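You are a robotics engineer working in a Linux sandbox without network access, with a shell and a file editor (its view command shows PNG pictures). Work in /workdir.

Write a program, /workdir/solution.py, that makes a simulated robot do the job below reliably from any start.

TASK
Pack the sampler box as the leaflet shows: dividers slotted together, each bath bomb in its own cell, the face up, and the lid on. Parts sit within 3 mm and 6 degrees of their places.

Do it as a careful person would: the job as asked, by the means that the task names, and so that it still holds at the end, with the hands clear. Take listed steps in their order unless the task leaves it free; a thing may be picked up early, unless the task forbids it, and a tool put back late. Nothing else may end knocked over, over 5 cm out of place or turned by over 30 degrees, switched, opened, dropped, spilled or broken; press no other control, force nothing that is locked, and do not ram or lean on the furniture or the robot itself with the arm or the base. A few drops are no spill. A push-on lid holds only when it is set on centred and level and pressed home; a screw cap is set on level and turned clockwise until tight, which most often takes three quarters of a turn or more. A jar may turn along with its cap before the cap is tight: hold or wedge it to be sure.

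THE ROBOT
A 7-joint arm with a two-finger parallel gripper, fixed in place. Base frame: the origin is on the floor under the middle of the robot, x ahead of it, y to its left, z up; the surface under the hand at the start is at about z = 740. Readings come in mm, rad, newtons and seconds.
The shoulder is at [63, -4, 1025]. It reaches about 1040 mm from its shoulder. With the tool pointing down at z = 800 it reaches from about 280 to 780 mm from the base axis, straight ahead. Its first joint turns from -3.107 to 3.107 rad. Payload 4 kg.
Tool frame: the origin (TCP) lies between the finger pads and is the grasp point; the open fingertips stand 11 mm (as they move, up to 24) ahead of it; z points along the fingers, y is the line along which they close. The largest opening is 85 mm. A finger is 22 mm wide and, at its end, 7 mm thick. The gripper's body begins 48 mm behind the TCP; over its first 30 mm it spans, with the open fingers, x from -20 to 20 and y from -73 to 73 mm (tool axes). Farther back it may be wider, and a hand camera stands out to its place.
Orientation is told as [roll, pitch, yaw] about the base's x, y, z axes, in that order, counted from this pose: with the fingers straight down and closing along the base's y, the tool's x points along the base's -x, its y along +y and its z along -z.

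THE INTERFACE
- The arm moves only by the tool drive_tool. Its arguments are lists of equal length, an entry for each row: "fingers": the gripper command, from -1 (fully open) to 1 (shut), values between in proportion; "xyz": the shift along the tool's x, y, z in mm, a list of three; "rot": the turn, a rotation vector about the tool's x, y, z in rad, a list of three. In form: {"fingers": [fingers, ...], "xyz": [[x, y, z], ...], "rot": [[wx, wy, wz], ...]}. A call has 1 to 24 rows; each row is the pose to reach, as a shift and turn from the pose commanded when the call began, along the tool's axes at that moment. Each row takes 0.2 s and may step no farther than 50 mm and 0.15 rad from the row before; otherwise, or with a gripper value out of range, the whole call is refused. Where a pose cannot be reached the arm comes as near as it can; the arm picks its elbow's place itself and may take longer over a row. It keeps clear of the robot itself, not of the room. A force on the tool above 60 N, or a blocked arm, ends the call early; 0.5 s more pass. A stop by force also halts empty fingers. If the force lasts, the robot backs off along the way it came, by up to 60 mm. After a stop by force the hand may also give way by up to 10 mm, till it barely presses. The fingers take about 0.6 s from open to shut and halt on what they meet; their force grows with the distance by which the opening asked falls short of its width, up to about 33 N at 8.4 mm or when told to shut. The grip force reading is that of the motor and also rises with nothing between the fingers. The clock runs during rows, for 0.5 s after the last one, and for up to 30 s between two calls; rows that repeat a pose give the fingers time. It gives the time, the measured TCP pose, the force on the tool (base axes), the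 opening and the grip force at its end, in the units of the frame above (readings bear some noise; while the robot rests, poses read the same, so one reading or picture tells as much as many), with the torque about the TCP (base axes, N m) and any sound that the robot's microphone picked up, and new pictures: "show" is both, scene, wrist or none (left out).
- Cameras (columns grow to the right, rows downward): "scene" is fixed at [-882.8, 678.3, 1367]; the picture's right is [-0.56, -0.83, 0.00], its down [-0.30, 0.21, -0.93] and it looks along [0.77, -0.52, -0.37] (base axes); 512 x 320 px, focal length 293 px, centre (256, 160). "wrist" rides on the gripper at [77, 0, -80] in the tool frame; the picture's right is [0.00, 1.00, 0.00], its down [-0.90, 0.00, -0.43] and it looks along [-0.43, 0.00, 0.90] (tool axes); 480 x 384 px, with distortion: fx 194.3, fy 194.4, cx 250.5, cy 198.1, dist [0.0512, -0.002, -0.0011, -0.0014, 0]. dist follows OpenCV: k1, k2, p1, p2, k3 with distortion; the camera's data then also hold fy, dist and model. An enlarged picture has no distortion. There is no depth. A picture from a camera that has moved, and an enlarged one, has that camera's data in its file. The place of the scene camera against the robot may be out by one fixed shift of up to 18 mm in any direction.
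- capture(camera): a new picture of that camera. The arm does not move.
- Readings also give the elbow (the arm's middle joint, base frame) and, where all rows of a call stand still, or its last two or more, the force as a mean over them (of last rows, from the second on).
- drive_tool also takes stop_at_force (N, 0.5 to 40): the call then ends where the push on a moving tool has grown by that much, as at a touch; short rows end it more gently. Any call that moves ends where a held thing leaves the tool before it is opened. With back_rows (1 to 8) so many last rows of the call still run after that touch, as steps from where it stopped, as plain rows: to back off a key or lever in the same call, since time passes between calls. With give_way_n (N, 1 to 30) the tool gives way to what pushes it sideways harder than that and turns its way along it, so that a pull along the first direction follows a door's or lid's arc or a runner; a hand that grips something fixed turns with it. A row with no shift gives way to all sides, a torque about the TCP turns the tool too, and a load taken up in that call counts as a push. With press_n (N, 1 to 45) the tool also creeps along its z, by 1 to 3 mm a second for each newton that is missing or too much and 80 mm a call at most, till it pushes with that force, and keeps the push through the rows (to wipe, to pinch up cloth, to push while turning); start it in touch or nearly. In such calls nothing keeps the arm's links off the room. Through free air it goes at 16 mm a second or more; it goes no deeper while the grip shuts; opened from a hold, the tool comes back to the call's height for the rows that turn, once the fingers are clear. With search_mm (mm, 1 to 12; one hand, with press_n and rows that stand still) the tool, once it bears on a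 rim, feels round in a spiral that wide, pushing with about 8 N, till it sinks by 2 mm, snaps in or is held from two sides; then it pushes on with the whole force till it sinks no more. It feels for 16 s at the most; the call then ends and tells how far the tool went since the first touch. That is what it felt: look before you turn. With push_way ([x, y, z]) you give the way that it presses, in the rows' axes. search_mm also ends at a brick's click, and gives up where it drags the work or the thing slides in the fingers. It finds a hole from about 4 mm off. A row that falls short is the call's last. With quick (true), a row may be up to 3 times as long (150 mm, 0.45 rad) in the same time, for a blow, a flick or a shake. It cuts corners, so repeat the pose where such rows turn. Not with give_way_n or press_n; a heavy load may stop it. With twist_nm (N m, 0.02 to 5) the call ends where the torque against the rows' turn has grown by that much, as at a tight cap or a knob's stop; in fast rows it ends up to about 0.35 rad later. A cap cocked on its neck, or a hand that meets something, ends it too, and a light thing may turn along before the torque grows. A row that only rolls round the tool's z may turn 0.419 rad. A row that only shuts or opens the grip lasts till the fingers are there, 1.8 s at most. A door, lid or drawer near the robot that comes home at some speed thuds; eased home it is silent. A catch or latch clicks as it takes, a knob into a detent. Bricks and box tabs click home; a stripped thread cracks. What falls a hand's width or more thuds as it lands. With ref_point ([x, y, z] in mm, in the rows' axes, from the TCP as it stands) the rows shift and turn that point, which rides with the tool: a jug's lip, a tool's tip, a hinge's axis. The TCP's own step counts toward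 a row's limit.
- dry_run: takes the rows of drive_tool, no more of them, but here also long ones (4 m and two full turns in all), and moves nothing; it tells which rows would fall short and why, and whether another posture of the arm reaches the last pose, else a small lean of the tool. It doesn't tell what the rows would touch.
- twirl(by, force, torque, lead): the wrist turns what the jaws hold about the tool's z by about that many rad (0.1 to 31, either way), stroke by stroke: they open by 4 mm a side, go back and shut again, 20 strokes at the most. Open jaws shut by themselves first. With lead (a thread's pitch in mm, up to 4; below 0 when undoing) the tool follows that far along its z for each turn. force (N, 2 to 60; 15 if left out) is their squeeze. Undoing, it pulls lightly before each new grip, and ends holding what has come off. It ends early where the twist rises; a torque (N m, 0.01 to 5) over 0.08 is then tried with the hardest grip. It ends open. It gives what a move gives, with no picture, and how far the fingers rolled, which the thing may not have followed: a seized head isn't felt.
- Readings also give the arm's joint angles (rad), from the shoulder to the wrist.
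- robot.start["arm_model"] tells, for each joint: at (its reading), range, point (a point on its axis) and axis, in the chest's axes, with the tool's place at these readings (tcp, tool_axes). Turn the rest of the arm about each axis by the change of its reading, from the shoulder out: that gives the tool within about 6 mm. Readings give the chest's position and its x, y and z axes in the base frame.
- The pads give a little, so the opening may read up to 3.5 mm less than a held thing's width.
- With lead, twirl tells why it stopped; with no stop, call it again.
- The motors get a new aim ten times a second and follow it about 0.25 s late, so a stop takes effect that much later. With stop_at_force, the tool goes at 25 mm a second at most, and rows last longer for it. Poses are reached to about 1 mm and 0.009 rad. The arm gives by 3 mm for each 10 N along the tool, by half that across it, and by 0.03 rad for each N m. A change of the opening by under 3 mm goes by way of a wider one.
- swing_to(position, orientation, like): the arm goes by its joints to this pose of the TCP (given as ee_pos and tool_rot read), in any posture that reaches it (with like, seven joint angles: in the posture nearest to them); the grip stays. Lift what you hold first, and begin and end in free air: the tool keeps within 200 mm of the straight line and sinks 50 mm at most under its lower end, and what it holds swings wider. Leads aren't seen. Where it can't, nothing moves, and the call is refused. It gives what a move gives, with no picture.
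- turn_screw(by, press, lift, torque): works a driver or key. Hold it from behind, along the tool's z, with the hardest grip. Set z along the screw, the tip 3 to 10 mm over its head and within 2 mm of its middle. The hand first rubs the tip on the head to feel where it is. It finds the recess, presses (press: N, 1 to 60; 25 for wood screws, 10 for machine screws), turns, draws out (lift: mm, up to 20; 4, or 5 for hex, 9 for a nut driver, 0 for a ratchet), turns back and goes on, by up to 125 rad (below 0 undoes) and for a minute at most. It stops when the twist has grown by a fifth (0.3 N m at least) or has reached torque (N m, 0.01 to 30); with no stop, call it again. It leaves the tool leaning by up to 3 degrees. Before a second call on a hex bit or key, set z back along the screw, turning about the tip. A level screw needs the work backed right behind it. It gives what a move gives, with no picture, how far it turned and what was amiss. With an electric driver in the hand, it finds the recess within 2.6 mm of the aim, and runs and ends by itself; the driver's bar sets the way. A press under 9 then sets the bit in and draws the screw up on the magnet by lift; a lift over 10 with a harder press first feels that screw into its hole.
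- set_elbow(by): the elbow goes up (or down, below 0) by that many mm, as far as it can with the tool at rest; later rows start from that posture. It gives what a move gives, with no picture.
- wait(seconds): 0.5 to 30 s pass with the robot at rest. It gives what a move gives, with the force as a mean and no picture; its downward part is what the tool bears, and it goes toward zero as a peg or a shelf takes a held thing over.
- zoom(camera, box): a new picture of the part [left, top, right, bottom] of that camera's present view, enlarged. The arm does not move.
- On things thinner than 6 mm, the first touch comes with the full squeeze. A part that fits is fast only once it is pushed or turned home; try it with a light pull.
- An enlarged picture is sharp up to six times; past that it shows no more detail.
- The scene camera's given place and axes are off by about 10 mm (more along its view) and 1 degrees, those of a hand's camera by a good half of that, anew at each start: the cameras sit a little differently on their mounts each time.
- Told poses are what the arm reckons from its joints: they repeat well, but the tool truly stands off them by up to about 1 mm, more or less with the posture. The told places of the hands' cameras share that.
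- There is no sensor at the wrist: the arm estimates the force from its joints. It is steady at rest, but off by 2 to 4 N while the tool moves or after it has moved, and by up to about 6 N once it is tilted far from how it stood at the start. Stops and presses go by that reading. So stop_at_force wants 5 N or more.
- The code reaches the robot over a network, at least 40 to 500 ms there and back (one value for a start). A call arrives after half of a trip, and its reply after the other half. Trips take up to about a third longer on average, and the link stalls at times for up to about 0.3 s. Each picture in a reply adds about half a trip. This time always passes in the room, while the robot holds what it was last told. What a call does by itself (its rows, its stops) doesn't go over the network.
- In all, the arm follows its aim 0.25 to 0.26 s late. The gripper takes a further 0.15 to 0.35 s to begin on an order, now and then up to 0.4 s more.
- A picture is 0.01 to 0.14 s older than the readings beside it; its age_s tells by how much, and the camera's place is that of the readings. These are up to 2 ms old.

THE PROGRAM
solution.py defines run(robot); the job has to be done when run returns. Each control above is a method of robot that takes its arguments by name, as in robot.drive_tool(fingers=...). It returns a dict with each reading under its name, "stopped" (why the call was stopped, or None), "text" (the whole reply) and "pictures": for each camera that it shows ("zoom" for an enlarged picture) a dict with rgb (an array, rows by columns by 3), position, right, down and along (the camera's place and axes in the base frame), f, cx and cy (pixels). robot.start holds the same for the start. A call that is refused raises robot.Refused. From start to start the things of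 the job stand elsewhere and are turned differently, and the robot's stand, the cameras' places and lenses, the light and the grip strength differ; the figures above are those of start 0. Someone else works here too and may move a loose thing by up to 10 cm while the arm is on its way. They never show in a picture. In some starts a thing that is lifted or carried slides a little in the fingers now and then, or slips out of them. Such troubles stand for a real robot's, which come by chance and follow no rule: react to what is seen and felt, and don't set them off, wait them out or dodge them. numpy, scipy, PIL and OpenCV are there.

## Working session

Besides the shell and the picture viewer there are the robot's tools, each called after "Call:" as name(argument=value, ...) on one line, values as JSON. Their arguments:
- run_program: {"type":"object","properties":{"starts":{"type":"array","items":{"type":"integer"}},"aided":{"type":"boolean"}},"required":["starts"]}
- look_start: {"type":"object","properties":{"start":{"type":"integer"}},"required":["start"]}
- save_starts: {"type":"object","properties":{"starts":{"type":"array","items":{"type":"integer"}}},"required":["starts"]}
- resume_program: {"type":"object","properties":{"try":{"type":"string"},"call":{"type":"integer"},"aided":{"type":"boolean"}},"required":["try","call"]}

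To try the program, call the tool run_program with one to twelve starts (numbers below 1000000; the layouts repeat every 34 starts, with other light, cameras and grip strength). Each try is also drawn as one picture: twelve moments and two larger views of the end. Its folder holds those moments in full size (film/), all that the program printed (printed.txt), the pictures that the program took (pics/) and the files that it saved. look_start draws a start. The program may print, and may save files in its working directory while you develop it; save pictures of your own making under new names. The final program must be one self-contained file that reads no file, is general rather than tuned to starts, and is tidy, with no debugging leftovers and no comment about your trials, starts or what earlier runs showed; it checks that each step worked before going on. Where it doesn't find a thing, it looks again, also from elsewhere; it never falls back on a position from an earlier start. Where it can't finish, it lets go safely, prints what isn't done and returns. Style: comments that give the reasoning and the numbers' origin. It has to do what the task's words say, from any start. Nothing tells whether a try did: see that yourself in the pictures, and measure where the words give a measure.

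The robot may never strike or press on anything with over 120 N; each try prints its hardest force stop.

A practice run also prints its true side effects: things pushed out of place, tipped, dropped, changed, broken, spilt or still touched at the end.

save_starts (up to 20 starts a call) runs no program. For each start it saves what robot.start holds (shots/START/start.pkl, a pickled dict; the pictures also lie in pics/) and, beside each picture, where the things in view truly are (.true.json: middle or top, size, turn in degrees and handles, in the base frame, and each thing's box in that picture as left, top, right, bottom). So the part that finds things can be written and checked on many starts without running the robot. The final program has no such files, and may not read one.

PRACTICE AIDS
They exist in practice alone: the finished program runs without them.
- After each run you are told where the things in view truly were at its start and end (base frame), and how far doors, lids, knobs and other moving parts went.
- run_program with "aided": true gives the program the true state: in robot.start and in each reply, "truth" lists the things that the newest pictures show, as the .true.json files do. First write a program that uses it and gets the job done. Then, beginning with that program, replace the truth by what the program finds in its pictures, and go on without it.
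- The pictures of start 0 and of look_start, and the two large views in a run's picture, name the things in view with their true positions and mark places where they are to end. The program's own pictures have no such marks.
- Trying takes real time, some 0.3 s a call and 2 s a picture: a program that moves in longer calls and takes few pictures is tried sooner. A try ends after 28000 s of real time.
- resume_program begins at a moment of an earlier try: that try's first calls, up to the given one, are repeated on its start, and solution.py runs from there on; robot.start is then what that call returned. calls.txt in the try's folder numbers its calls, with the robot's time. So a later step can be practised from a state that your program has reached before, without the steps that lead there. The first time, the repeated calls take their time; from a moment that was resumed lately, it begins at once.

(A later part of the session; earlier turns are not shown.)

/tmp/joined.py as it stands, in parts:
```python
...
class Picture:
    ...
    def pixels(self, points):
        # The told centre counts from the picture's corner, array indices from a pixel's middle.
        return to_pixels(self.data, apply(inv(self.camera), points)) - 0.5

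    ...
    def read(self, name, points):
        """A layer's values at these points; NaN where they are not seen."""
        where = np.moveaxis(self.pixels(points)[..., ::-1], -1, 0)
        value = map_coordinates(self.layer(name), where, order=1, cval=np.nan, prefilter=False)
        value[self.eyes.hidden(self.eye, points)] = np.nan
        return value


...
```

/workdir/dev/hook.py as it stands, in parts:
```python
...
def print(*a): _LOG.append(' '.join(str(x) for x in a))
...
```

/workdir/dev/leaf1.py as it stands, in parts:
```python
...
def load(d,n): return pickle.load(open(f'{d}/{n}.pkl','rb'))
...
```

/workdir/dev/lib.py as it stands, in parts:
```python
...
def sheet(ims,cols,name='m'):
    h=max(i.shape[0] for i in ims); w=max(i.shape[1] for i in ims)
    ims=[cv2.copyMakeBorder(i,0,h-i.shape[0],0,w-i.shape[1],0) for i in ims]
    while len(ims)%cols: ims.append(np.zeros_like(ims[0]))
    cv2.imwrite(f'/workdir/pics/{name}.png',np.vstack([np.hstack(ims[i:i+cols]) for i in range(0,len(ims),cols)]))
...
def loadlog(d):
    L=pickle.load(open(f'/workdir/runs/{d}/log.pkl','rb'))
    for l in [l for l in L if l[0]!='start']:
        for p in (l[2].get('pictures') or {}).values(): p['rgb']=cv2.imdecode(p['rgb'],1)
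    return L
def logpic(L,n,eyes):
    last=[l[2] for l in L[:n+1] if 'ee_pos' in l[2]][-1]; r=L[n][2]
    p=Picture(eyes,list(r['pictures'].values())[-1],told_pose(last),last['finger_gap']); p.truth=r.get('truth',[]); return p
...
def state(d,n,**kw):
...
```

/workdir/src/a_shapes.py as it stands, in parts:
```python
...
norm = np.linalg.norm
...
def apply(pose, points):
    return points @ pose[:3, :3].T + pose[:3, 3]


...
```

Call:
run_program(starts=[34,35,36,37,39,40,41,42,58,51,54,66], aided=true)

```text
start 34: the program ran to its end; ended at 614 s after 356 calls; force stops 0; side effects: none; picture: runs/038_start34/film.png
truly, at the start (base frame, mm): sampler box middle [495.0, 247.0, 763.0], turned -2.0 degrees; card divider middle [584.0, -64.0, 758.0], turned -46.0 degrees; card divider middle [608.0, -41.0, 758.0], turned -46.0 degrees; card divider middle [632.0, -18.0, 758.0], turned -46.0 degrees; card divider middle [655.0, 5.0, 758.0], turned -46.0 degrees; mini bath bomb middle [107.0, 500.0, 758.0], turned -79.0 degrees; mini bath bomb middle [237.0, 346.0, 762.0], turned -17.0 degrees; mini bath bomb middle [359.0, 479.0, 762.0], turned 35.0 degrees; mini bath bomb middle [368.0, 124.0, 758.0], turned 49.0 degrees; mini face bath bomb middle [378.0, 657.0, 751.0], turned -132.0 degrees; mini bath bomb middle [122.0, 312.0, 758.0], turned -73.0 degrees; mini bath bomb middle [322.0, 175.0, 758.0], turned -37.0 degrees; mini bath bomb middle [279.0, 287.0, 762.0], turned -164.0 degrees; mini bath bomb middle [148.0, 409.0, 762.0], turned 75.0 degrees; sampler lid middle [744.0, 90.0, 765.0], turned -46.0 degrees; divider pan middle [690.0, 38.0, 747.0], turned -46.0 degrees
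truly, at the end (base frame, mm): sampler box middle [545.0, 257.0, 763.0], turned -3.0 degrees; sampler lid middle [546.0, 258.0, 789.0], turned -3.0 degrees; divider pan middle [691.0, 39.0, 747.0], turned -46.0 degrees; sampler leaflet middle [688.0, 464.0, 873.0], turned -43.0 degrees; bath bomb pan middle [296.0, 416.0, 745.0], turned -45.0 degrees
nudges 1 detours 0 rolls 0 final 0.13 0.41 0.39 0.25 0.32 0.38 0.11 0.03 0.13 0.00
getting the bearings: the box is not where it was seen
The box is packed.
calls 356 pictures 124 clock 614.3 cpu 49

start 35: the program ran to its end; ended at 834 s after 372 calls; force stops 0; side effects: none; picture: runs/038_start35/film.png
truly, at the start (base frame, mm): sampler box middle [548.0, 206.0, 763.0], turned 112.0 degrees; card divider middle [663.0, -66.0, 758.0], turned -45.0 degrees; card divider middle [686.0, -42.0, 758.0], turned -45.0 degrees; card divider middle [709.0, -19.0, 758.0], turned -45.0 degrees; card divider middle [733.0, 4.0, 758.0], turned -45.0 degrees; mini bath bomb middle [472.0, 438.0, 762.0], turned 122.0 degrees; mini bath bomb middle [238.0, 546.0, 758.0], turned -61.0 degrees; mini bath bomb middle [373.0, 402.0, 762.0], turned 54.0 degrees; mini bath bomb middle [368.0, 171.0, 758.0], turned -129.0 degrees; mini face bath bomb middle [438.0, 515.0, 755.0], turned -17.0 degrees; mini bath bomb middle [407.0, 327.0, 762.0], turned 104.0 degrees; mini bath bomb middle [140.0, 483.0, 758.0], turned 144.0 degrees; mini bath bomb middle [673.0, 309.0, 758.0], turned -153.0 degrees; mini bath bomb middle [432.0, 639.0, 758.0], turned 137.0 degrees; sampler lid middle [820.0, 91.0, 765.0], turned -45.0 degrees; bath bomb pan middle [367.0, 416.0, 745.0], turned -45.0 degrees
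truly, at the end (base frame, mm): sampler box middle [496.0, 193.0, 763.0], turned 112.0 degrees; sampler lid middle [496.0, 194.0, 789.0], turned 22.0 degrees; bath bomb pan middle [367.0, 416.0, 745.0], turned -45.0 degrees; divider pan middle [766.0, 38.0, 747.0], turned -45.0 degrees
nudges 2 detours 0 rolls 0 final 0.18 0.41 0.52 0.44 0.58 0.21 0.24 0.24 0.22 0.00
getting the bearings: the box moved while it was measured
The box is packed.
calls 372 pictures 128 clock 833.5 cpu 55

start 36: the program ran to its end; ended at 522 s after 318 calls; force stops 0; side effects: none; picture: runs/038_start36/film.png
truly, at the start (base frame, mm): sampler box middle [588.0, 300.0, 763.0], turned 140.0 degrees; card divider middle [617.0, -35.0, 758.0], turned -47.0 degrees; card divider middle [641.0, -12.0, 758.0], turned -47.0 degrees; card divider middle [665.0, 10.0, 758.0], turned -47.0 degrees; card divider middle [689.0, 33.0, 758.0], turned -47.0 degrees; mini bath bomb middle [389.0, 185.0, 758.0], turned -133.0 degrees; mini bath bomb middle [547.0, 594.0, 758.0], turned 156.0 degrees; mini bath bomb middle [454.0, 477.0, 762.0], turned -131.0 degrees; mini bath bomb middle [452.0, 151.0, 758.0], turned -150.0 degrees; mini face bath bomb middle [264.0, 525.0, 755.0], turned -104.0 degrees; mini bath bomb middle [108.0, 441.0, 758.0], turned -101.0 degrees; mini bath bomb middle [346.0, 463.0, 762.0], turned 64.0 degrees; mini bath bomb middle [397.0, 404.0, 762.0], turned -157.0 degrees; mini bath bomb middle [360.0, 256.0, 758.0], turned 64.0 degrees; sampler lid middle [778.0, 117.0, 765.0], turned -47.0 degrees; bath bomb pan middle [332.0, 452.0, 745.0], turned -45.0 degrees
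truly, at the end (base frame, mm): sampler box middle [584.0, 299.0, 763.0], turned 138.0 degrees; sampler lid middle [585.0, 300.0, 789.0], turned -42.0 degrees; bath bomb pan middle [332.0, 452.0, 745.0], turned -45.0 degrees; sampler leaflet middle [818.0, 419.0, 873.0], turned -48.0 degrees; divider pan middle [724.0, 66.0, 747.0], turned -47.0 degrees
nudges 0 detours 0 rolls 0 final 0.23 0.41 0.51 0.54 0.35 0.05 0.41 0.26 0.26 0.00
The box is packed.
calls 318 pictures 111 clock 521.8 cpu 38

start 37: the program ran to its end; ended at 598 s after 362 calls; force stops 0; side effects: none; picture: runs/038_start37/film.png
truly, at the start (base frame, mm): sampler box middle [442.0, 326.0, 763.0], turned -70.0 degrees; card divider middle [575.0, 77.0, 758.0], turned -50.0 degrees; mini bath bomb middle [238.0, 513.0, 762.0], turned 27.0 degrees; mini bath bomb middle [139.0, 332.0, 758.0], turned -22.0 degrees; mini bath bomb middle [167.0, 552.0, 762.0], turned -126.0 degrees; mini face bath bomb middle [255.0, 624.0, 755.0], turned 57.0 degrees; mini bath bomb middle [138.0, 642.0, 758.0], turned 134.0 degrees; mini bath bomb middle [180.0, 466.0, 762.0], turned 76.0 degrees; mini bath bomb middle [84.0, 394.0, 758.0], turned 92.0 degrees; sampler lid middle [669.0, 156.0, 765.0], turned -50.0 degrees; bath bomb pan middle [226.0, 487.0, 745.0], turned -45.0 degrees; red air hose middle [135.0, 771.0, 751.0]; blue air hose middle [156.0, 800.0, 755.0]
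truly, at the end (base frame, mm): sampler box middle [446.0, 325.0, 763.0], turned -68.0 degrees; sampler lid middle [445.0, 326.0, 789.0], turned 22.0 degrees; divider pan middle [610.0, 106.0, 747.0], turned -49.0 degrees; bath bomb pan middle [226.0, 487.0, 745.0], turned -45.0 degrees; sampler leaflet middle [702.0, 459.0, 873.0], turned -47.0 degrees
nudges 5 detours 0 rolls 0 final 0.25 0.38 0.28 0.14 0.35 0.39 0.37 0.31 0.32 0.00
The box is packed.
calls 362 pictures 122 clock 598.0 cpu 46

start 39: the program ran to its end; ended at 708 s after 409 calls; force stops 0; side effects: none; picture: runs/038_start39/film.png
truly, at the start (base frame, mm): sampler box middle [438.0, 228.0, 763.0], turned 46.0 degrees; card divider middle [614.0, -31.0, 758.0], turned -40.0 degrees; card divider middle [635.0, -6.0, 758.0], turned -40.0 degrees; card divider middle [656.0, 19.0, 758.0], turned -40.0 degrees; card divider middle [677.0, 45.0, 758.0], turned -40.0 degrees; mini bath bomb middle [470.0, 404.0, 758.0], turned 98.0 degrees; mini bath bomb middle [486.0, 631.0, 758.0], turned -14.0 degrees; mini bath bomb middle [541.0, 440.0, 758.0], turned 144.0 degrees; mini bath bomb middle [301.0, 272.0, 758.0], turned 143.0 degrees; mini face bath bomb middle [179.0, 365.0, 751.0], turned -13.0 degrees; mini bath bomb middle [165.0, 641.0, 758.0], turned 24.0 degrees; mini bath bomb middle [80.0, 590.0, 758.0], turned -113.0 degrees; mini bath bomb middle [591.0, 395.0, 758.0], turned 52.0 degrees; mini bath bomb middle [243.0, 409.0, 762.0], turned 144.0 degrees; sampler lid middle [755.0, 140.0, 765.0], turned -40.0 degrees; divider pan middle [707.0, 82.0, 747.0], turned -40.0 degrees
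truly, at the end (base frame, mm): sampler box middle [435.0, 238.0, 763.0], turned 46.0 degrees; sampler lid middle [436.0, 238.0, 789.0], turned -44.0 degrees; bath bomb pan middle [296.0, 487.0, 745.0], turned -45.0 degrees; divider pan middle [709.0, 83.0, 747.0], turned -40.0 degrees; sampler leaflet middle [741.0, 477.0, 873.0], turned -48.0 degrees
nudges 3 detours 1 rolls 1 final 0.09 0.16 0.10 0.72 0.28 0.09 0.17 0.27 0.30 0.00
teal divider: it does not go in
green bath bomb: the fingers missed it
green bath bomb: it slipped out of the fingers
blue bath bomb: it slipped out of the fingers
The box is packed.
calls 409 pictures 138 clock 707.6 cpu 60

start 40: the program ran to its end; ended at 749 s after 391 calls; force stops 0; side effects: none; picture: runs/038_start40/film.png
truly, at the start (base frame, mm): sampler box middle [562.0, 211.0, 763.0], turned -48.0 degrees; card divider middle [649.0, -63.0, 758.0], turned -44.0 degrees; card divider middle [672.0, -39.0, 758.0], turned -44.0 degrees; card divider middle [695.0, -16.0, 758.0], turned -44.0 degrees; card divider middle [719.0, 8.0, 758.0], turned -44.0 degrees; mini bath bomb middle [689.0, 275.0, 758.0], turned -106.0 degrees; mini bath bomb middle [344.0, 441.0, 762.0], turned 81.0 degrees; mini bath bomb middle [421.0, 486.0, 762.0], turned -118.0 degrees; mini bath bomb middle [474.0, 84.0, 758.0], turned -27.0 degrees; mini face bath bomb middle [580.0, 404.0, 751.0], turned 139.0 degrees; mini bath bomb middle [471.0, 401.0, 762.0], turned 133.0 degrees; mini bath bomb middle [375.0, 197.0, 758.0], turned 22.0 degrees; mini bath bomb middle [394.0, 365.0, 762.0], turned 178.0 degrees; mini bath bomb middle [157.0, 382.0, 758.0], turned 119.0 degrees; sampler lid middle [805.0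, 96.0, 765.0], turned -44.0 degrees; bath bomb pan middle [364.0, 442.0, 745.0], turned -50.0 degrees
truly, at the end (base frame, mm): sampler box middle [564.0, 206.0, 763.0], turned -49.0 degrees; sampler lid middle [565.0, 206.0, 789.0], turned -49.0 degrees; bath bomb pan middle [364.0, 442.0, 745.0], turned -50.0 degrees; divider pan middle [752.0, 42.0, 747.0], turned -44.0 degrees; sampler leaflet middle [783.0, 429.0, 873.0], turned -42.0 degrees
nudges 6 detours 0 rolls 0 final 0.48 0.20 0.40 0.25 0.24 0.53 0.36 0.31 0.22 0.00
teal divider: it does not go in
blue bath bomb: it slipped out of the fingers
The box is packed.
calls 391 pictures 130 clock 748.3 cpu 52

start 41: the program ran to its end; ended at 634 s after 350 calls; force stops 0; side effects: none; picture: runs/038_start41/film.png
truly, at the start (base frame, mm): sampler box middle [609.0, 346.0, 763.0], turned -170.0 degrees; card divider middle [705.0, 49.0, 758.0], turned -46.0 degrees; card divider middle [729.0, 72.0, 758.0], turned -46.0 degrees; mini bath bomb middle [245.0, 468.0, 762.0], turned -43.0 degrees; mini bath bomb middle [319.0, 532.0, 762.0], turned 114.0 degrees; mini bath bomb middle [378.0, 573.0, 762.0], turned 169.0 degrees; mini bath bomb middle [472.0, 611.0, 758.0], turned -174.0 degrees; mini face bath bomb middle [345.0, 358.0, 755.0], turned 71.0 degrees; mini bath bomb middle [325.0, 281.0, 758.0], turned 31.0 degrees; mini bath bomb middle [489.0, 233.0, 758.0], turned -112.0 degrees; mini bath bomb middle [414.0, 516.0, 762.0], turned -153.0 degrees; mini bath bomb middle [245.0, 659.0, 758.0], turned -35.0 degrees; sampler lid middle [817.0, 157.0, 765.0], turned -46.0 degrees; bath bomb pan middle [367.0, 487.0, 745.0], turned -45.0 degrees
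truly, at the end (base frame, mm): sampler box middle [606.0, 343.0, 763.0], turned -172.0 degrees; sampler lid middle [606.0, 343.0, 789.0], turned 8.0 degrees; sampler leaflet middle [803.0, 490.0, 873.0], turned -46.0 degrees; bath bomb pan middle [367.0, 487.0, 745.0], turned -45.0 degrees; divider pan middle [764.0, 105.0, 747.0], turned -46.0 degrees
nudges 2 detours 0 rolls 0 final 0.37 0.07 0.45 0.57 0.21 0.31 0.52 0.16 0.37 0.00
green bath bomb: it slipped out of the fingers
The box is packed.
calls 350 pictures 119 clock 633.6 cpu 46

start 42: the program ran to its end; ended at 682 s after 365 calls; force stops 0; side effects: none; picture: runs/038_start42/film.png
truly, at the start (base frame, mm): sampler box middle [532.0, 376.0, 763.0], turned -37.0 degrees; card divider middle [593.0, 63.0, 758.0], turned -47.0 degrees; card divider middle [617.0, 85.0, 758.0], turned -47.0 degrees; card divider middle [641.0, 108.0, 758.0], turned -47.0 degrees; card divider middle [665.0, 131.0, 758.0], turned -47.0 degrees; mini bath bomb middle [368.0, 278.0, 758.0], turned -125.0 degrees; mini bath bomb middle [236.0, 583.0, 762.0], turned 36.0 degrees; mini bath bomb middle [147.0, 681.0, 758.0], turned 79.0 degrees; mini bath bomb middle [319.0, 500.0, 762.0], turned -144.0 degrees; mini face bath bomb middle [351.0, 642.0, 755.0], turned -131.0 degrees; mini bath bomb middle [383.0, 762.0, 758.0], turned 118.0 degrees; mini bath bomb middle [282.0, 668.0, 762.0], turned -153.0 degrees; mini bath bomb middle [414.0, 565.0, 762.0], turned -125.0 degrees; mini bath bomb middle [481.0, 535.0, 758.0], turned -115.0 degrees; sampler lid middle [754.0, 215.0, 765.0], turned -47.0 degrees; divider pan middle [700.0, 164.0, 747.0], turned -47.0 degrees
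truly, at the end (base frame, mm): sampler box middle [532.0, 378.0, 763.0], turned -36.0 degrees; sampler lid middle [532.0, 379.0, 789.0], turned -36.0 degrees; bath bomb pan middle [296.0, 558.0, 745.0], turned -45.0 degrees; sampler leaflet middle [658.0, 649.0, 873.0], turned -59.0 degrees; divider pan middle [699.0, 163.0, 747.0], turned -47.0 degrees
nudges 0 detours 1 rolls 1 final 0.11 0.16 0.20 0.35 0.09 0.26 0.22 0.30 0.10 0.00
pink bath bomb: it slipped out of the fingers
blue bath bomb: the fingers missed it
The box is packed.
calls 365 pictures 123 clock 682.0 cpu 48

start 58: the program ran to its end; ended at 701 s after 348 calls; force stops 0; side effects: none; picture: runs/038_start58/film.png
truly, at the start (base frame, mm): sampler box middle [600.0, 216.0, 763.0], turned -59.0 degrees; card divider middle [674.0, -84.0, 758.0], turned -46.0 degrees; card divider middle [698.0, -62.0, 758.0], turned -46.0 degrees; card divider middle [722.0, -39.0, 758.0], turned -46.0 degrees; card divider middle [746.0, -16.0, 758.0], turned -46.0 degrees; mini bath bomb middle [479.0, 120.0, 758.0], turned -163.0 degrees; mini bath bomb middle [225.0, 547.0, 758.0], turned 87.0 degrees; mini bath bomb middle [434.0, 365.0, 762.0], turned -7.0 degrees; mini bath bomb middle [523.0, 38.0, 758.0], turned -69.0 degrees; mini face bath bomb middle [366.0, 555.0, 755.0], turned 33.0 degrees; mini bath bomb middle [383.0, 410.0, 762.0], turned -160.0 degrees; mini bath bomb middle [202.0, 402.0, 762.0], turned -158.0 degrees; mini bath bomb middle [131.0, 481.0, 758.0], turned 29.0 degrees; mini bath bomb middle [459.0, 579.0, 758.0], turned -147.0 degrees; sampler lid middle [835.0, 69.0, 765.0], turned -46.0 degrees; bath bomb pan middle [367.0, 417.0, 745.0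], turned -45.0 degrees
truly, at the end (base frame, mm): sampler box middle [605.0, 219.0, 763.0], turned -61.0 degrees; sampler lid middle [606.0, 218.0, 789.0], turned -61.0 degrees; bath bomb pan middle [367.0, 417.0, 745.0], turned -45.0 degrees; sampler leaflet middle [799.0, 421.0, 873.0], turned -48.0 degrees; divider pan middle [780.0, 17.0, 747.0], turned -46.0 degrees
nudges 2 detours 1 rolls 1 final 0.16 0.35 0.32 0.30 0.27 0.58 0.18 0.44 0.24 0.00
The box is packed.
calls 348 pictures 116 clock 700.1 cpu 45

start 51: the program ran to its end; ended at 691 s after 348 calls; force stops 0; side effects: none; picture: runs/038_start51/film.png
truly, at the start (base frame, mm): sampler box middle [598.0, 407.0, 763.0], turned -52.0 degrees; card divider middle [678.0, 117.0, 758.0], turned -47.0 degrees; card divider middle [702.0, 140.0, 758.0], turned -47.0 degrees; card divider middle [726.0, 163.0, 758.0], turned -47.0 degrees; card divider middle [750.0, 185.0, 758.0], turned -47.0 degrees; mini bath bomb middle [421.0, 367.0, 758.0], turned -99.0 degrees; mini bath bomb middle [325.0, 492.0, 762.0], turned -98.0 degrees; mini bath bomb middle [450.0, 466.0, 758.0], turned 41.0 degrees; mini bath bomb middle [271.0, 773.0, 758.0], turned -59.0 degrees; mini face bath bomb middle [368.0, 407.0, 751.0], turned -55.0 degrees; mini bath bomb middle [500.0, 822.0, 758.0], turned 74.0 degrees; mini bath bomb middle [549.0, 242.0, 758.0], turned -34.0 degrees; mini bath bomb middle [380.0, 599.0, 762.0], turned -39.0 degrees; mini bath bomb middle [198.0, 737.0, 758.0], turned 121.0 degrees; sampler lid middle [839.0, 270.0, 765.0], turned -47.0 degrees; divider pan middle [785.0, 218.0, 747.0], turned -47.0 degrees
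truly, at the end (base frame, mm): sampler box middle [598.0, 411.0, 763.0], turned -52.0 degrees; sampler lid middle [598.0, 411.0, 789.0], turned -52.0 degrees; divider pan middle [787.0, 220.0, 747.0], turned -46.0 degrees; bath bomb pan middle [367.0, 629.0, 745.0], turned -45.0 degrees; sampler leaflet middle [732.0, 676.0, 873.0], turned -41.0 degrees
nudges 3 detours 0 rolls 0 final 0.38 0.05 0.22 0.32 0.16 0.46 0.34 0.11 0.57 0.00
pink bath bomb: it does not lie as it was seen
The box is packed.
calls 348 pictures 122 clock 690.3 cpu 51

start 54: the program ran to its end; ended at 637 s after 339 calls; force stops 0; side effects: none; picture: runs/038_start54/film.png
truly, at the start (base frame, mm): sampler box middle [680.0, 275.0, 763.0], turned -138.0 degrees; card divider middle [745.0, -86.0, 758.0], turned -45.0 degrees; card divider middle [768.0, -63.0, 758.0], turned -45.0 degrees; card divider middle [792.0, -40.0, 758.0], turned -45.0 degrees; card divider middle [815.0, -16.0, 758.0], turned -45.0 degrees; mini bath bomb middle [464.0, 145.0, 758.0], turned -137.0 degrees; mini bath bomb middle [307.0, 382.0, 762.0], turned 132.0 degrees; mini bath bomb middle [304.0, 564.0, 758.0], turned 40.0 degrees; mini bath bomb middle [334.0, 255.0, 758.0], turned 113.0 degrees; mini face bath bomb middle [514.0, 226.0, 751.0], turned -58.0 degrees; mini bath bomb middle [505.0, 415.0, 762.0], turned -19.0 degrees; mini bath bomb middle [581.0, 105.0, 758.0], turned 161.0 degrees; mini bath bomb middle [409.0, 397.0, 762.0], turned 69.0 degrees; mini bath bomb middle [460.0, 327.0, 762.0], turned -105.0 degrees; sampler lid middle [903.0, 70.0, 765.0], turned -45.0 degrees; bath bomb pan middle [444.0, 424.0, 745.0], turned -44.0 degrees
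truly, at the end (base frame, mm): sampler box middle [676.0, 279.0, 763.0], turned -136.0 degrees; sampler lid middle [677.0, 279.0, 789.0], turned -45.0 degrees; bath bomb pan middle [444.0, 424.0, 745.0], turned -44.0 degrees; sampler leaflet middle [875.0, 432.0, 873.0], turned -48.0 degrees; divider pan middle [849.0, 17.0, 747.0], turned -45.0 degrees
nudges 2 detours 0 rolls 0 final 0.45 0.49 0.28 0.41 0.17 0.54 0.21 0.11 0.35 0.00
green bath bomb: it slipped out of the fingers
The box is packed.
calls 339 pictures 119 clock 636.1 cpu 46

start 66: the program ran to its end; ended at 696 s after 404 calls; force stops 0; side effects: none; picture: runs/038_start66/film.png
truly, at the start (base frame, mm): sampler box middle [620.0, 310.0, 763.0], turned -40.0 degrees; card divider middle [684.0, -26.0, 758.0], turned -45.0 degrees; card divider middle [708.0, -3.0, 758.0], turned -45.0 degrees; card divider middle [731.0, 21.0, 758.0], turned -45.0 degrees; card divider middle [754.0, 44.0, 758.0], turned -45.0 degrees; mini bath bomb middle [396.0, 247.0, 758.0], turned -25.0 degrees; mini bath bomb middle [373.0, 376.0, 762.0], turned 146.0 degrees; mini bath bomb middle [447.0, 333.0, 758.0], turned 169.0 degrees; mini bath bomb middle [520.0, 176.0, 758.0], turned -60.0 degrees; mini face bath bomb middle [216.0, 559.0, 751.0], turned -152.0 degrees; mini bath bomb middle [536.0, 421.0, 758.0], turned -25.0 degrees; mini bath bomb middle [332.0, 524.0, 762.0], turned 76.0 degrees; mini bath bomb middle [575.0, 654.0, 758.0], turned 145.0 degrees; mini bath bomb middle [412.0, 441.0, 762.0], turned -68.0 degrees; sampler lid middle [841.0, 131.0, 765.0], turned -45.0 degrees
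truly, at the end (base frame, mm): sampler box middle [620.0, 315.0, 763.0], turned -42.0 degrees; sampler lid middle [620.0, 315.0, 789.0], turned -42.0 degrees; bath bomb pan middle [367.0, 487.0, 745.0], turned -45.0 degrees; sampler leaflet middle [817.0, 490.0, 873.0], turned -43.0 degrees; divider pan middle [789.0, 79.0, 747.0], turned -45.0 degrees
nudges 2 detours 2 rolls 2 final 0.33 0.21 0.32 0.24 0.52 0.25 0.51 0.45 0.51 0.00
gold divider: it does not go in
pink bath bomb: it slid in the fingers
purple bath bomb: it slipped out of the fingers
The box is packed.
calls 404 pictures 131 clock 696.4 cpu 54
```

```bash
cd /workdir && cat > dev/tc.py <<'EOF'
# true errors of the contents just before the lid (aided runs)
import pickle,glob,sys,numpy as np
for d in sorted(glob.glob('/workdir/runs/%s_*'%sys.argv[1])):
    try: L=pickle.load(open(d+'/log.pkl','rb'))
    except Exception: continue
    best=None
    for n,kw,r in L:
        T=r.get('truth') or []
        if not r.get('pictures'): continue
        b=[t for t in T if t['name']=='sampler box']
        if not b: continue
        b=b[0]; a=np.radians(b['yaw']); R=np.array([[np.cos(a),np.sin(a)],[-np.sin(a),np.cos(a)]])
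        ins=[(t,R@(np.array(t['centre'][:2])-b['centre'][:2])) for t in T if ('bomb' in t['name'] and 'pan' not in t['name']) or t['name']=='card divider']
        ins=[(t,p) for t,p in ins if abs(p).max()<84]
        if len(ins)>=13: best=(b,ins)
    if not best: print(d[-14:],'-'); continue
    b,ins=best; o=[];dv=[];tl=[]
    for t,p in ins:
        if 'divider' in t['name']:
            k=abs(p).argmax(); q=p.copy(); q[k]-=np.sign(p[k])*28.33; dv.append('%.1f/%d'%(np.linalg.norm(q),t['centre'][2]))
        else:
            o.append(np.linalg.norm(p-np.round(p/56.65)*56.65)); tl.append(t.get('tilt',0))
            if 'face' in t['name']: fy=(t['yaw']-b['yaw'])%180
    print(d[-11:],'bombs',' '.join('%.1f'%x for x in sorted(o)[-4:]),'tilt',max(tl),'face yaw',fy,'div',' '.join(dv))
EOF
python3 dev/tc.py 037; python3 dev/tc.py 038
```

```text
ns/037_start17 -
037_start19 bombs 1.7 2.0 2.1 2.3 tilt 0 face yaw 121.0 div 1.3/758 0.8/758 0.8/758 0.7/758
037_start23 bombs 1.0 1.1 1.4 1.5 tilt 0 face yaw 123.0 div 1.4/758 0.4/758 0.8/758 1.3/758
037_start27 bombs 1.2 1.6 1.9 2.2 tilt 0 face yaw 121.0 div 1.8/758 0.7/758 1.4/758 1.7/758
037_start29 bombs 1.4 1.4 2.0 2.2 tilt 0 face yaw 121.0 div 1.0/758 1.0/758 0.0/758 0.0/758
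037_start30 bombs 1.0 2.1 2.3 2.4 tilt 0 face yaw 121.0 div 1.1/758 0.8/758 0.4/758 0.4/758
037_start31 bombs 0.8 1.0 1.3 1.4 tilt 0 face yaw 116.0 div 0.7/758 0.8/758 0.9/758 0.5/758
037_start32 bombs 1.2 1.4 1.8 2.1 tilt 0 face yaw 121.0 div 0.7/758 0.7/758 0.7/758 0.7/758
037_start33 bombs 1.1 1.2 1.4 2.2 tilt 0 face yaw 124.0 div 0.7/758 0.7/758 0.9/758 0.6/758
038_start34 bombs 0.8 1.0 1.1 1.1 tilt 0 face yaw 122.0 div 0.9/758 0.9/758 0.6/758 0.9/758
038_start35 bombs 1.0 1.3 1.3 1.7 tilt 0 face yaw 123.0 div 0.5/758 1.0/758 0.7/758 0.8/758
038_start36 bombs 1.0 1.0 1.1 1.2 tilt 0 face yaw 118.0 div 1.4/758 1.1/758 1.0/758 1.0/758
038_start37 bombs 1.4 1.4 1.5 1.8 tilt 0 face yaw 118.0 div 1.4/758 1.0/758 1.0/758 0.5/758
038_start39 bombs 0.7 1.0 1.0 1.3 tilt 0 face yaw 125.0 div 0.9/758 1.8/758 0.5/758 0.7/758
038_start40 bombs 1.2 1.5 1.8 1.8 tilt 0 face yaw 123.0 div 0.9/758 0.9/758 0.7/758 0.9/758
038_start41 bombs 1.3 1.8 2.1 2.2 tilt 0 face yaw 121.0 div 1.9/758 1.1/758 0.9/758 1.4/758
038_start42 bombs 0.7 1.0 1.1 1.8 tilt 0 face yaw 120.0 div 0.7/758 0.4/758 1.1/758 0.4/758
038_start51 bombs 1.4 1.8 1.9 2.7 tilt 0 face yaw 119.0 div 1.7/758 0.6/758 0.9/758 1.6/758
038_start54 bombs 1.4 1.7 1.9 2.7 tilt 0 face yaw 119.0 div 0.5/758 1.9/758 1.4/758 0.5/758
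038_start58 bombs 0.9 0.9 1.0 1.0 tilt 0 face yaw 121.0 div 1.1/758 0.3/758 0.8/758 0.3/758
038_start66 bombs 1.4 1.6 2.1 2.1 tilt 0 face yaw 120.0 div 0.1/758 0.1/758 1.0/758 1.1/758
```

```bash
cd /workdir && for s in 39 40 66; do echo == $s; grep -a -B5 -A9 -E "divider: it does" runs/038_start$s/log.txt | cut -c1-175; done; for s in 39 42; do echo == $s; grep -a -B4 -A12 -E "missed it" runs/038_start$s/log.txt | cut -c1-175; done
```

```text
== 39
    [36] pick fit teal divider (613.9 -30.4 743.3|140.3 t0.0) moved [ 0.5  0.  -0.3] share 1.00 err [-0.1  0.6 -0.7] yaw -40.0 tilt 0
  [39] picked  teal divider (614 -30 817 h-40 p-0 r0) gap 2.7 q3 0.21
    [41] measure_held fit teal divider (439.0 229.2 805.1|-134.5 t0.1) moved [-0.8  0.5 -0. ] share 0.70 err [0.  0.1 2.1] yaw 45.0 tilt 0
    [41] fit_from fit box (438.3 229.4 739.6|45.4 t0.0) moved [-0.1  0.3 -0.1] share 1.00 err [ 0.3  1.4 -0.4] yaw 46.0 tilt 0
      [43] stopped in row 15: the force on the tool changed by as much   [417.5, 248.6, 790.7] [0.7, 0.2, 2.1] 2.7
teal divider: it does not go in
      [46] stopped in row 15: the force on the tool changed by as much   [438.5, 173.7, 832.3] [-1.1, -1.0, 4.2] 2.7
    [49] measure_held fit teal divider (437.9 229.4 805.8|-134.2 t0.2) moved [ 0.1 -0.1 -0. ] share 0.66 err [ 0.9  0.4 -0.2] yaw 46.0 tilt 1
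    [49] fit_from fit box (438.1 230.4 739.5|45.3 t0.0) moved [ 0.5  0.9 -0.2] share 1.00 err [ 0.1  1.5 -0.5] yaw 45.0 tilt 0
  [51] let go (-0 29 51 h-0 p0 r-0) part (1.0 28.9 4.2|179.9 t0.3) gap 2.7
  pressed -0.7
    [58] fit_from fit box (437.8 231.1 739.4|45.0 t0.0) moved [ 0.3  0.7 -0.4] share 1.00 err [-0.2  1.1 -0.6] yaw 45.0 tilt 0
    [59] locate fit teal divider (417.6 251.9 743.2|45.0 t0.0) moved [ 0.3  0.7 -0.5] share 0.85 err [-0.4  0.9 -0.8] yaw 45.0 tilt 0
  off teal divider [0 0] [ 0.3  0.7 -0.5] yaw -0.0 E0.24 err [-0.2  0.2 -0.3] yaw 45.0 tilt 0
[59] t=128 PACKED teal divider
== 40
    [38] pick fit teal divider (648.3 -62.5 742.2|135.7 t0.0) moved [ 0.3  0.2 -0.2] share 1.00 err [-0.7  0.5 -1.8] yaw -44.0 tilt 0
  [41] picked  teal divider (649 -63 816 h-44 p-0 r0) gap 2.8 q3 0.23
    [43] measure_held fit teal divider (562.4 212.4 803.3|131.2 t0.3) moved [ 0.5 -0.1 -0. ] share 0.70 err [-0.6  0.5  0.3] yaw -49.0 tilt 0
    [43] fit_from fit box (561.0 210.5 738.2|131.7 t0.0) moved [-0.3  0.9 -0.3] share 1.00 err [-1.  -0.5 -1.8] yaw -48.0 tilt 0
      [45] stopped in row 17: the force on the tool changed by as much   [540.3, 191.7, 786.5] [-2.8, 0.7, 0.7] 2.8
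teal divider: it does not go in
      [48] stopped in row 18: the force on the tool changed by as much   [558.8, 153.6, 828.4] [-2.8, 0.4, 2.2] 2.8
    [51] measure_held fit teal divider (560.7 210.2 804.5|131.9 t0.3) moved [-0.   0.2 -0.1] share 0.84 err [-0.4  1.1 -1.5] yaw -48.0 tilt 0
    [51] fit_from fit box (560.2 209.5 738.3|132.0 t0.0) moved [-0.2  1.3 -0.2] share 1.00 err [-0.8  0.5 -1.7] yaw -48.0 tilt 0
  box moved [-0.2  1.3] 0.4
  [53] let go (-1 28 48 h-179 p-0 r0) part (-0.8 27.8 3.9|-0.1 t0.1) gap 2.8
      [57] stopped in row 17: the force on the tool changed by as much   [539.4, 190.9, 794.9] [-1.0, 0.9, 1.0] 0.0
  pressed 0.4
    [60] fit_from fit box (560.7 209.0 738.3|132.3 t0.0) moved [-0.7  0.  -0.1] share 1.00 err [-1.3 -0.  -1.7] yaw -48.0 tilt 0
    [61] locate fit teal divider (539.7 189.5 742.5|132.3 t0.0) moved [-0.3  0.3  0. ] share 0.84 err [-1.3  0.5 -1.5] yaw -48.0 tilt 0
== 66
    [93] pick fit gold divider (754.5 45.4 743.9|135.1 t0.0) moved [-0.5  0.1 -0.1] share 0.99 err [-0.4  0.4 -0.1] yaw -45.0 tilt 0
  [96] picked  gold divider (755 45 818 h-45 p0 r-0) gap 2.6 q3 0.21
    [98] measure_held fit gold divider (642.6 295.2 806.2|-131.0 t0.1) moved [-0.1  0.2 -0.4] share 1.00 err [-0.4  0.2  3.2] yaw 49.0 tilt 0
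    [98] fit_from fit box (621.5 313.4 740.0|139.3 t0.0) moved [ 0.  -0.2  0. ] share 1.00 err [-0.5  0.4  0. ] yaw -41.0 tilt 0
      [100] stopped in row 17: the force on the tool changed by as much   [642.9, 294.4, 787.8] [0.9, 0.1, 0.1] 2.6
gold divider: it does not go in
    [107] measure_held fit gold divider (642.9 294.5 806.0|-131.2 t0.2) moved [-0.2 -0.  -0.4] share 1.00 err [-0.1  0.6  1. ] yaw 49.0 tilt 0
    [107] fit_from fit box (622.0 313.5 739.8|139.3 t0.0) moved [-0.4 -0.4 -0.2] share 1.00 err [ 0.   0.5 -0.2] yaw -41.0 tilt 0
  [109] let go (-29 0 48 h-89 p0 r1) part (-28.6 -0.5 4.9|90.5 t0.2) gap 2.6
  pressed -1.1
    [116] fit_from fit box (622.0 313.3 739.9|139.3 t0.0) moved [-0.1  0.1 -0. ] share 1.00 err [ 0.   0.3 -0.1] yaw -41.0 tilt 0
    [117] locate fit gold divider (643.9 294.9 744.0|-130.0 t0.0) moved [-0.2  0.3  0. ] share 0.96 err [-0.1 -0.1  0. ] yaw 50.0 tilt 0
  off gold divider [0 0] [-0.2  0.3  0. ] yaw 0.6 E0.14 err [-0.5 -0.1 -0. ] yaw 50.0 tilt 0
[117] t=220 PACKED gold divider
    [119] examine fit blue bath bomb (373.4 376.3 742.9|-0.0 t0.0) moved [-2.7 -3.6  0.9] share 1.00 err [ 0.4  0.3 -1.1] yaw 146.0 tilt 0
== 39
[144] t=278 PACKED pink bath bomb
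    [147] examine fit green bath bomb (80.4 590.3 739.7|-0.0 t0.0) moved [ 1.3  3.3 -2. ] share 1.00 err [ 0.4  0.3 -0.3] yaw -113.0 tilt 0
    [148] belt fit 0.49 [ 0.67 -0.17  0.72] err [ 0.4  0.3 -0.3] yaw -113.0 tilt 0
    [150] pick fit green bath bomb (80.2 590.3 739.4|44.4 t0.0) moved [-0.1  0.1 -0.3] share 0.97 err [ 0.2  0.3 -0.6] yaw -113.0 tilt 0
green bath bomb: the fingers missed it
    [160] examine fit green bath bomb (540.6 441.1 740.1|0.0 t0.0) moved [ 2.5 -1.9 -1.6] share 0.97 err [-0.4  1.1  0.1] yaw 144.0 tilt 0
    [161] belt fit 0.47 [-0.3  -0.62  0.72] err [-0.4  1.1  0.1] yaw 144.0 tilt 0
    [163] find_roll fit green bath bomb (540.7 441.1 739.1|44.4 t0.0) moved [ 0.1 -0.  -1. ] share 1.00 err [-0.3  1.1 -0.9] yaw 144.0 tilt 0
    [163] find_roll fit green bath bomb (540.9 442.0 740.1|44.4 t0.0) moved [ 0.9  0.4 -0.1] share 0.60 err [-0.1  2.   0.1] yaw 144.0 tilt 0
    [163] find_roll fit green bath bomb (540.8 442.0 740.3|44.4 t0.0) moved [0.8 0.5 0.2] share 0.60 err [-0.2  2.   0.3] yaw 144.0 tilt 0
    [165] pick fit green bath bomb (540.5 441.2 739.3|44.4 t0.0) moved [-0.1  0.2  0.2] share 0.97 err [-0.5  1.2 -0.7] yaw 144.0 tilt 0
green bath bomb: it slipped out of the fingers
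      [169] stopped in row 1: the held thing left the tool; the commande  [539.5, 440.5, 798.0] [0.2, 0.4, 2.1] 29.6
    [173] examine fit green bath bomb (540.3 441.1 739.9|0.0 t0.0) moved [ 2.1 -0.6 -1.8] share 0.97 err [ 0.3  1.1 -0.1] yaw 145.0 tilt 0
    [174] belt fit 0.38 [ 0.34  0.77 -0.53] err [ 0.3  1.1 -0.1] yaw 145.0 tilt 0
    [176] find_roll fit green bath bomb (540.2 441.2 739.6|44.4 t0.0) moved [ 0.   0.1 -0.3] share 0.97 err [ 0.2  1.2 -0.4] yaw 145.0 tilt 0
    [176] find_roll fit green bath bomb (540.5 441.9 741.0|44.4 t0.0) moved [0.8 0.4 1.1] share 0.61 err [0.5 1.9 1. ] yaw 145.0 tilt 0
== 42
[161] t=327 PACKED pink bath bomb
    [164] examine fit blue bath bomb (235.2 582.3 743.4|-0.0 t0.0) moved [0.2 4.2 1. ] share 1.00 err [-0.8 -0.7 -0.6] yaw 36.0 tilt 0
    [165] belt fit 0.13 [ 0.39 -0.87 -0.31] err [-0.8 -0.7 -0.6] yaw 36.0 tilt 0
    [167] pick fit blue bath bomb (235.2 582.2 743.9|143.4 t0.0) moved [0.  0.1 0.5] share 1.00 err [-0.8 -0.8 -0.1] yaw 36.0 tilt 0
blue bath bomb: the fingers missed it
    [178] examine fit blue bath bomb (178.0 544.4 743.3|-0.0 t0.0) moved [-0.2  4.2  0.9] share 1.00 err [-1.  -0.6 -0.7] yaw 43.0 tilt 0
    [179] belt fit 0.13 [-0.07 -1.    0.03] err [-1.  -0.6 -0.7] yaw 43.0 tilt 0
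    [181] find_roll fit blue bath bomb (178.1 544.5 743.6|143.4 t0.0) moved [-0.1 -0.1  0.3] share 1.00 err [-0.9 -0.5 -0.4] yaw 43.0 tilt 0
    [181] find_roll fit blue bath bomb (178.1 543.5 743.1|143.4 t0.0) moved [-0.6  0.7 -0.2] share 0.57 err [-0.9 -1.5 -0.9] yaw 43.0 tilt 0
    [181] find_roll fit blue bath bomb (178.3 545.2 744.5|143.4 t0.0) moved [ 0.2 -0.8  1.2] share 0.63 err [-0.7  0.2  0.5] yaw 43.0 tilt 0
    [183] pick fit blue bath bomb (178.1 544.4 743.8|143.4 t0.0) moved [-0.   0.1  0.2] share 1.00 err [-0.9 -0.6 -0.2] yaw 43.0 tilt 0
  [186] picked  blue bath bomb (178 545 802 h83 p0 r0) gap 35.9 q3 -0.21
    [188] measure_held fit blue bath bomb (498.7 332.0 807.9|113.3 t0.1) moved [ 0.5  0.3 -0.1] share 0.97 err [-1.4 -0.  -0.1] yaw 12.0 tilt 1
    [188] fit_from fit box (532.6 377.3 740.1|143.4 t0.0) moved [ 0.2  0.2 -0.3] share 0.91 err [-1.4  0.3  0.1] yaw -37.0 tilt 0
  [190] let go (-0 57 51 h-90 p-0 r0) part (0.5 56.7 8.2|-29.7 t0.2) gap 35.9
    [195] fit_from fit box (532.8 377.5 740.0|143.3 t0.0) moved [-0.  -0.3 -0.4] share 1.00 err [-1.2  0.5 -0. ] yaw -37.0 tilt 0
    [196] locate fit blue bath bomb (498.5 332.2 744.4|143.3 t0.0) moved [0.5 0.2 0. ] share 1.00 err [-1.5  0.2  0.4] yaw 10.0 tilt 0
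```

```bash
cd /workdir && ls pics | head -80; ls runs | head -40; cat shots/0/pics/*wrist*.true.json | python3 -c "
import json,sys
d=json.load(sys.stdin)
d=d if isinstance(d,list) else d.get('things',d)
for t in d: 
    if 'face' in t['name'] or 'box' in t['name']: print(t)
"
```

```text
m.png
m1.png
m2.png
002_start1
004_start0
005_start0
006_start17
006_start19
006_start5
006_start9
007_start5
008_start5
009_start5
010_start5
011_start5
012_start5
013_start5
014_start5
015_start5
016_start5
017_start5
018_start5
019_start1
019_start2
020_start5
021_start0
021_start1
021_start2
021_start3
021_start4
021_start6
021_start7
021_start8
022_start1
023_start1
024_start1
025_start8
026_start5
027_start8
028_start0
029_start0
029_start1
029_start24
{'name': 'sampler box', 'centre': [495.0, 247.0, 763.0], 'size': [174.0, 174.0, 46.0], 'yaw': -1.0, 'tilt': 0, 'foot_top_z': [740.0, 786.0], 'box': [192, 194, 300, 286]}
{'name': 'mini face bath bomb', 'centre': [378.0, 657.0, 751.0], 'size': [42.0, 42.0, 21.0], 'yaw': -132.0, 'tilt': 0, 'foot_top_z': [740.0, 761.0], 'box': [476, 165, 502, 191]}
```

```bash
cd /workdir && ls runs/002_start1 runs/004_start0 runs/005_start0 runs/004_start0/pics runs/005_start0/pics runs/002_start1/pics 2>/dev/null | head -120; ls dev; python3 - <<'EOF'
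import pickle
s=pickle.load(open('/workdir/shots/0/start.pkl','rb'))
print(s.keys()); print(s.get('text','')[:1500])
EOF
```

```text
runs/002_start1:
pics

runs/002_start1/pics:
000_scene.json
000_scene.png
000_wrist.json
000_wrist.png

runs/004_start0:
box.pkl
box2.pkl
box2z.pkl
boxz.pkl
calls.txt
div.pkl
div2.pkl
div2z.pkl
divz.pkl
film
film.png
leaf.pkl
leafz.pkl
lid.pkl
lidz.pkl
pics
printed.txt
solution.py

runs/004_start0/pics:
000_scene.json
000_scene.png
000_wrist.json
000_wrist.png
002_wrist.json
002_wrist.png
003_zoom.json
003_zoom.png
006_wrist.json
006_wrist.png
007_zoom.json
007_zoom.png
009_wrist.json
009_wrist.png
010_zoom.json
010_zoom.png
013_wrist.json
013_wrist.png
014_zoom.json
014_zoom.png
016_wrist.json
016_wrist.png
017_zoom.json
017_zoom.png
019_wrist.json
019_wrist.png
020_zoom.json
020_zoom.png

runs/005_start0:
calls.txt
film
film.png
leaf.pkl
p00.pkl
p01.pkl
p02.pkl
p03.pkl
p10.pkl
p11.pkl
p12.pkl
p21.pkl
p23.pkl
pics
printed.txt
solution.py

runs/005_start0/pics:
000_scene.json
000_scene.png
000_wrist.json
000_wrist.png
003_wrist.json
003_wrist.png
004_zoom.json
004_zoom.png
005_zoom.json
005_zoom.png
006_zoom.json
006_zoom.png
007_zoom.json
007_zoom.png
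009_zoom.json
009_zoom.png
010_zoom.json
010_zoom.png
011_zoom.json
011_zoom.png
012_zoom.json
012_zoom.png
013_zoom.json
013_zoom.png
arm0.py
base.py
belt.pkl
belt.py
belt2.py
belt3.py
cal0.py
cal1.py
hook.py
leaf0.py
leaf1.py
lib.py
lp.py
ls.py
mk.sh
mont.py
nst.py
offline.py
pm.py
s.sh
t0.py
t1.py
t2.py
tc.py
x1.py
x2.py
x3.py
x4.py
x5.py
x6.py
x7.py
x8.py
x9.py
dict_keys(['stopped', 'text', 'clock', 'ee_pos', 'tool_rot', 'force', 'torque', 'finger_gap', 'grip_force', 'joint angles', 'elbow', 'chest position', 'chest axes', 'pictures', 'arm_model'])
clock: 0.0
ee_pos: [344.6, 257.3, 990.2]
tool_rot: [0.0, 0.002, 0.002]
force: [0.0, 0.0, 0.0]
torque: [0.0, 0.0, 0.0]
finger_gap: 85.3
grip_force: 0.0
joint angles: [0.599, 0.246, -0.166, 1.766, 0.044, 1.133, 2.365]
elbow: [147.2, 52.9, 1433.2]
chest position: [-0.0, 0.0, 1024.7]
chest axes: [[1.0, 0.0, 0.0], [0.0, 1.0, 0.0], [0.0, 0.0, 1.0]]
```

```bash
cd /workdir && python3 - <<'EOF'
import cv2,numpy as np
ims=[cv2.imread('runs/005_start0/pics/%03d_zoom.png'%i) for i in (4,5,6,7,9,10,11,12,13)]
print([i.shape for i in ims])
cv2.imwrite('pics/m.png',np.vstack([np.hstack(ims[i:i+3]) for i in (0,3,6)]))
EOF
```

```text
[(384, 480, 3), (384, 480, 3), (384, 480, 3), (384, 480, 3), (384, 480, 3), (384, 480, 3), (384, 480, 3), (384, 480, 3), (384, 480, 3)]
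```

View /workdir/pics/m.png

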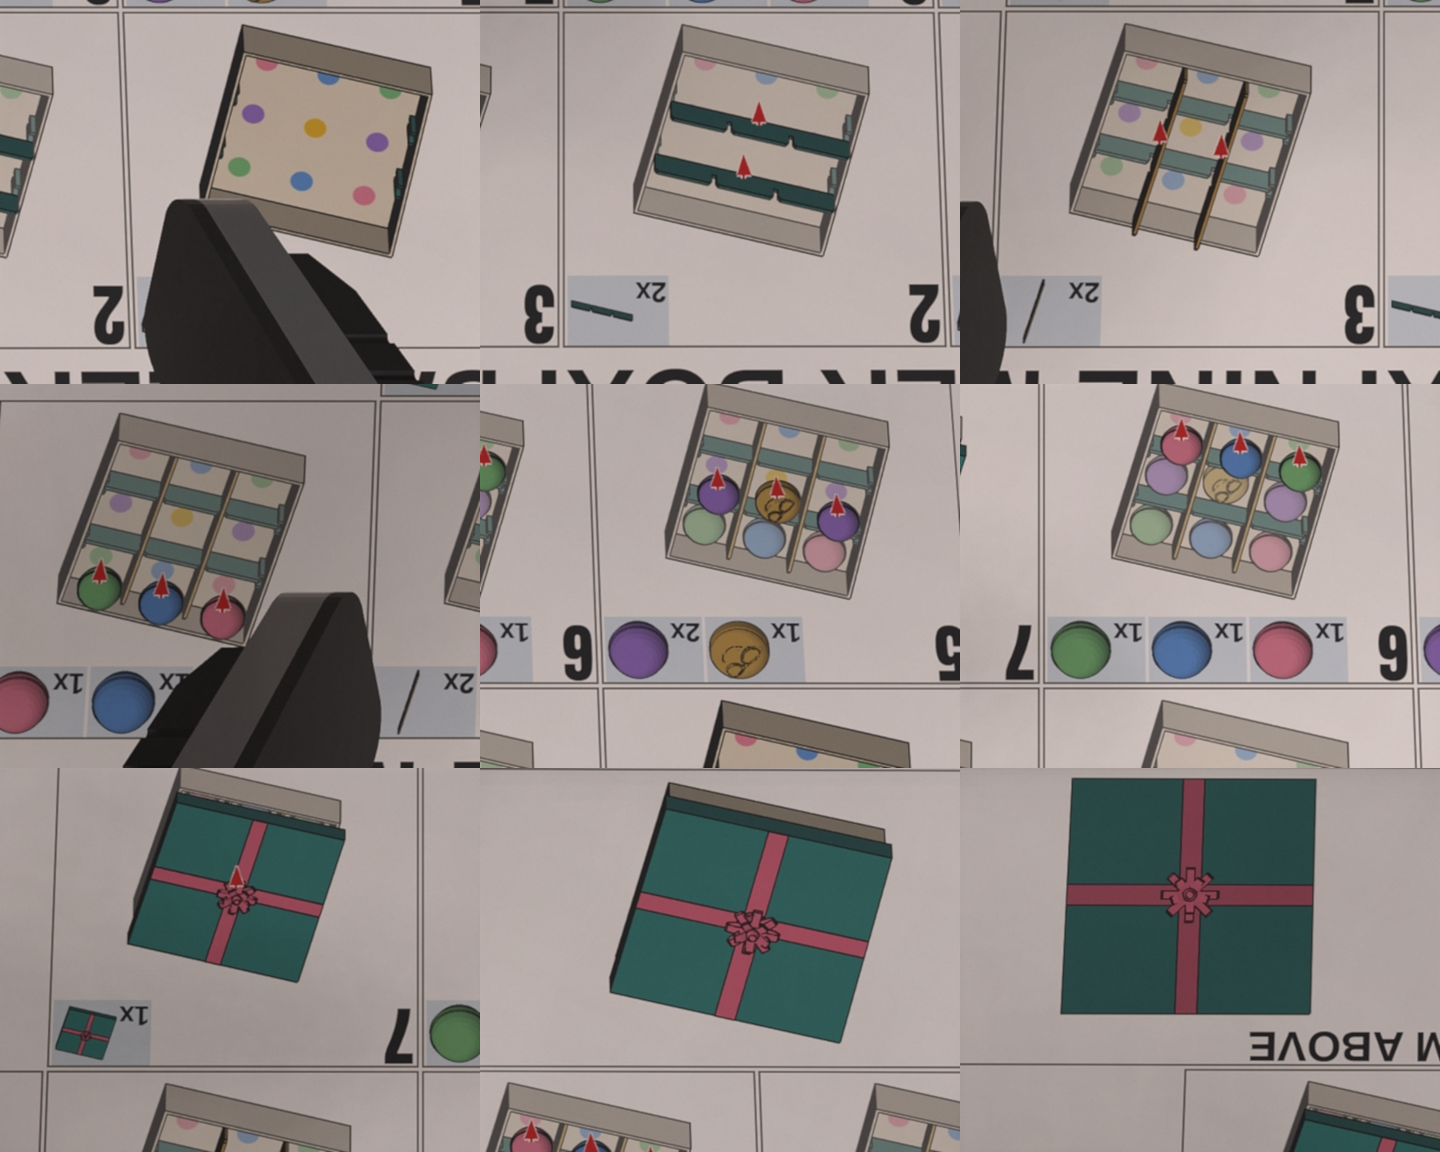

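```bash
cd /workdir && python3 - <<'EOF'
exec(open('/workdir/dev/lib.py').read())
a=cv2.imread('runs/005_start0/pics/009_zoom.png'); b=cv2.imread('runs/005_start0/pics/010_zoom.png')
f=lambda im,x,y,h:cv2.resize(im[y-h:y+h,x-h:x+h][::-1,::-1],(500,500),interpolation=cv2.INTER_CUBIC)
L=loadlog('038_start34'); p=state('038_start34',400)
n=[i for i,l in enumerate(L) if l[0]=='zoom' and i>=max(k for k in pickle.load(open('runs/038_start34/states.pkl','rb')) if k<340)][0]
pic=logpic(L,n,p.eyes)
# top view in the box frame, x to the right, y up
g=np.stack(np.meshgrid(np.linspace(-95,95,500),np.linspace(95,-95,500)),-1)
P=apply(p.box.pose,np.dstack([g,np.full((500,500),22.)]))
q=pic.pixels(P).astype(np.float32)
top=cv2.remap(pic.data['rgb'][:,:,::-1].copy(),q[...,0],q[...,1],cv2.INTER_CUBIC)
c=cv2.imread('runs/005_start0/pics/009_zoom.png')
ims=[cv2.imread('runs/005_start0/pics/%03d_zoom.png'%i) for i in (9,10)]
sheet([f(cv2.imread('runs/005_start0/pics/009_zoom.png') if 0 else cv2.imread('runs/005_start0/pics/009_zoom.png'),298,116,110),f(b,265,110,108),top],3)
EOF
```

```text
(no output)
```

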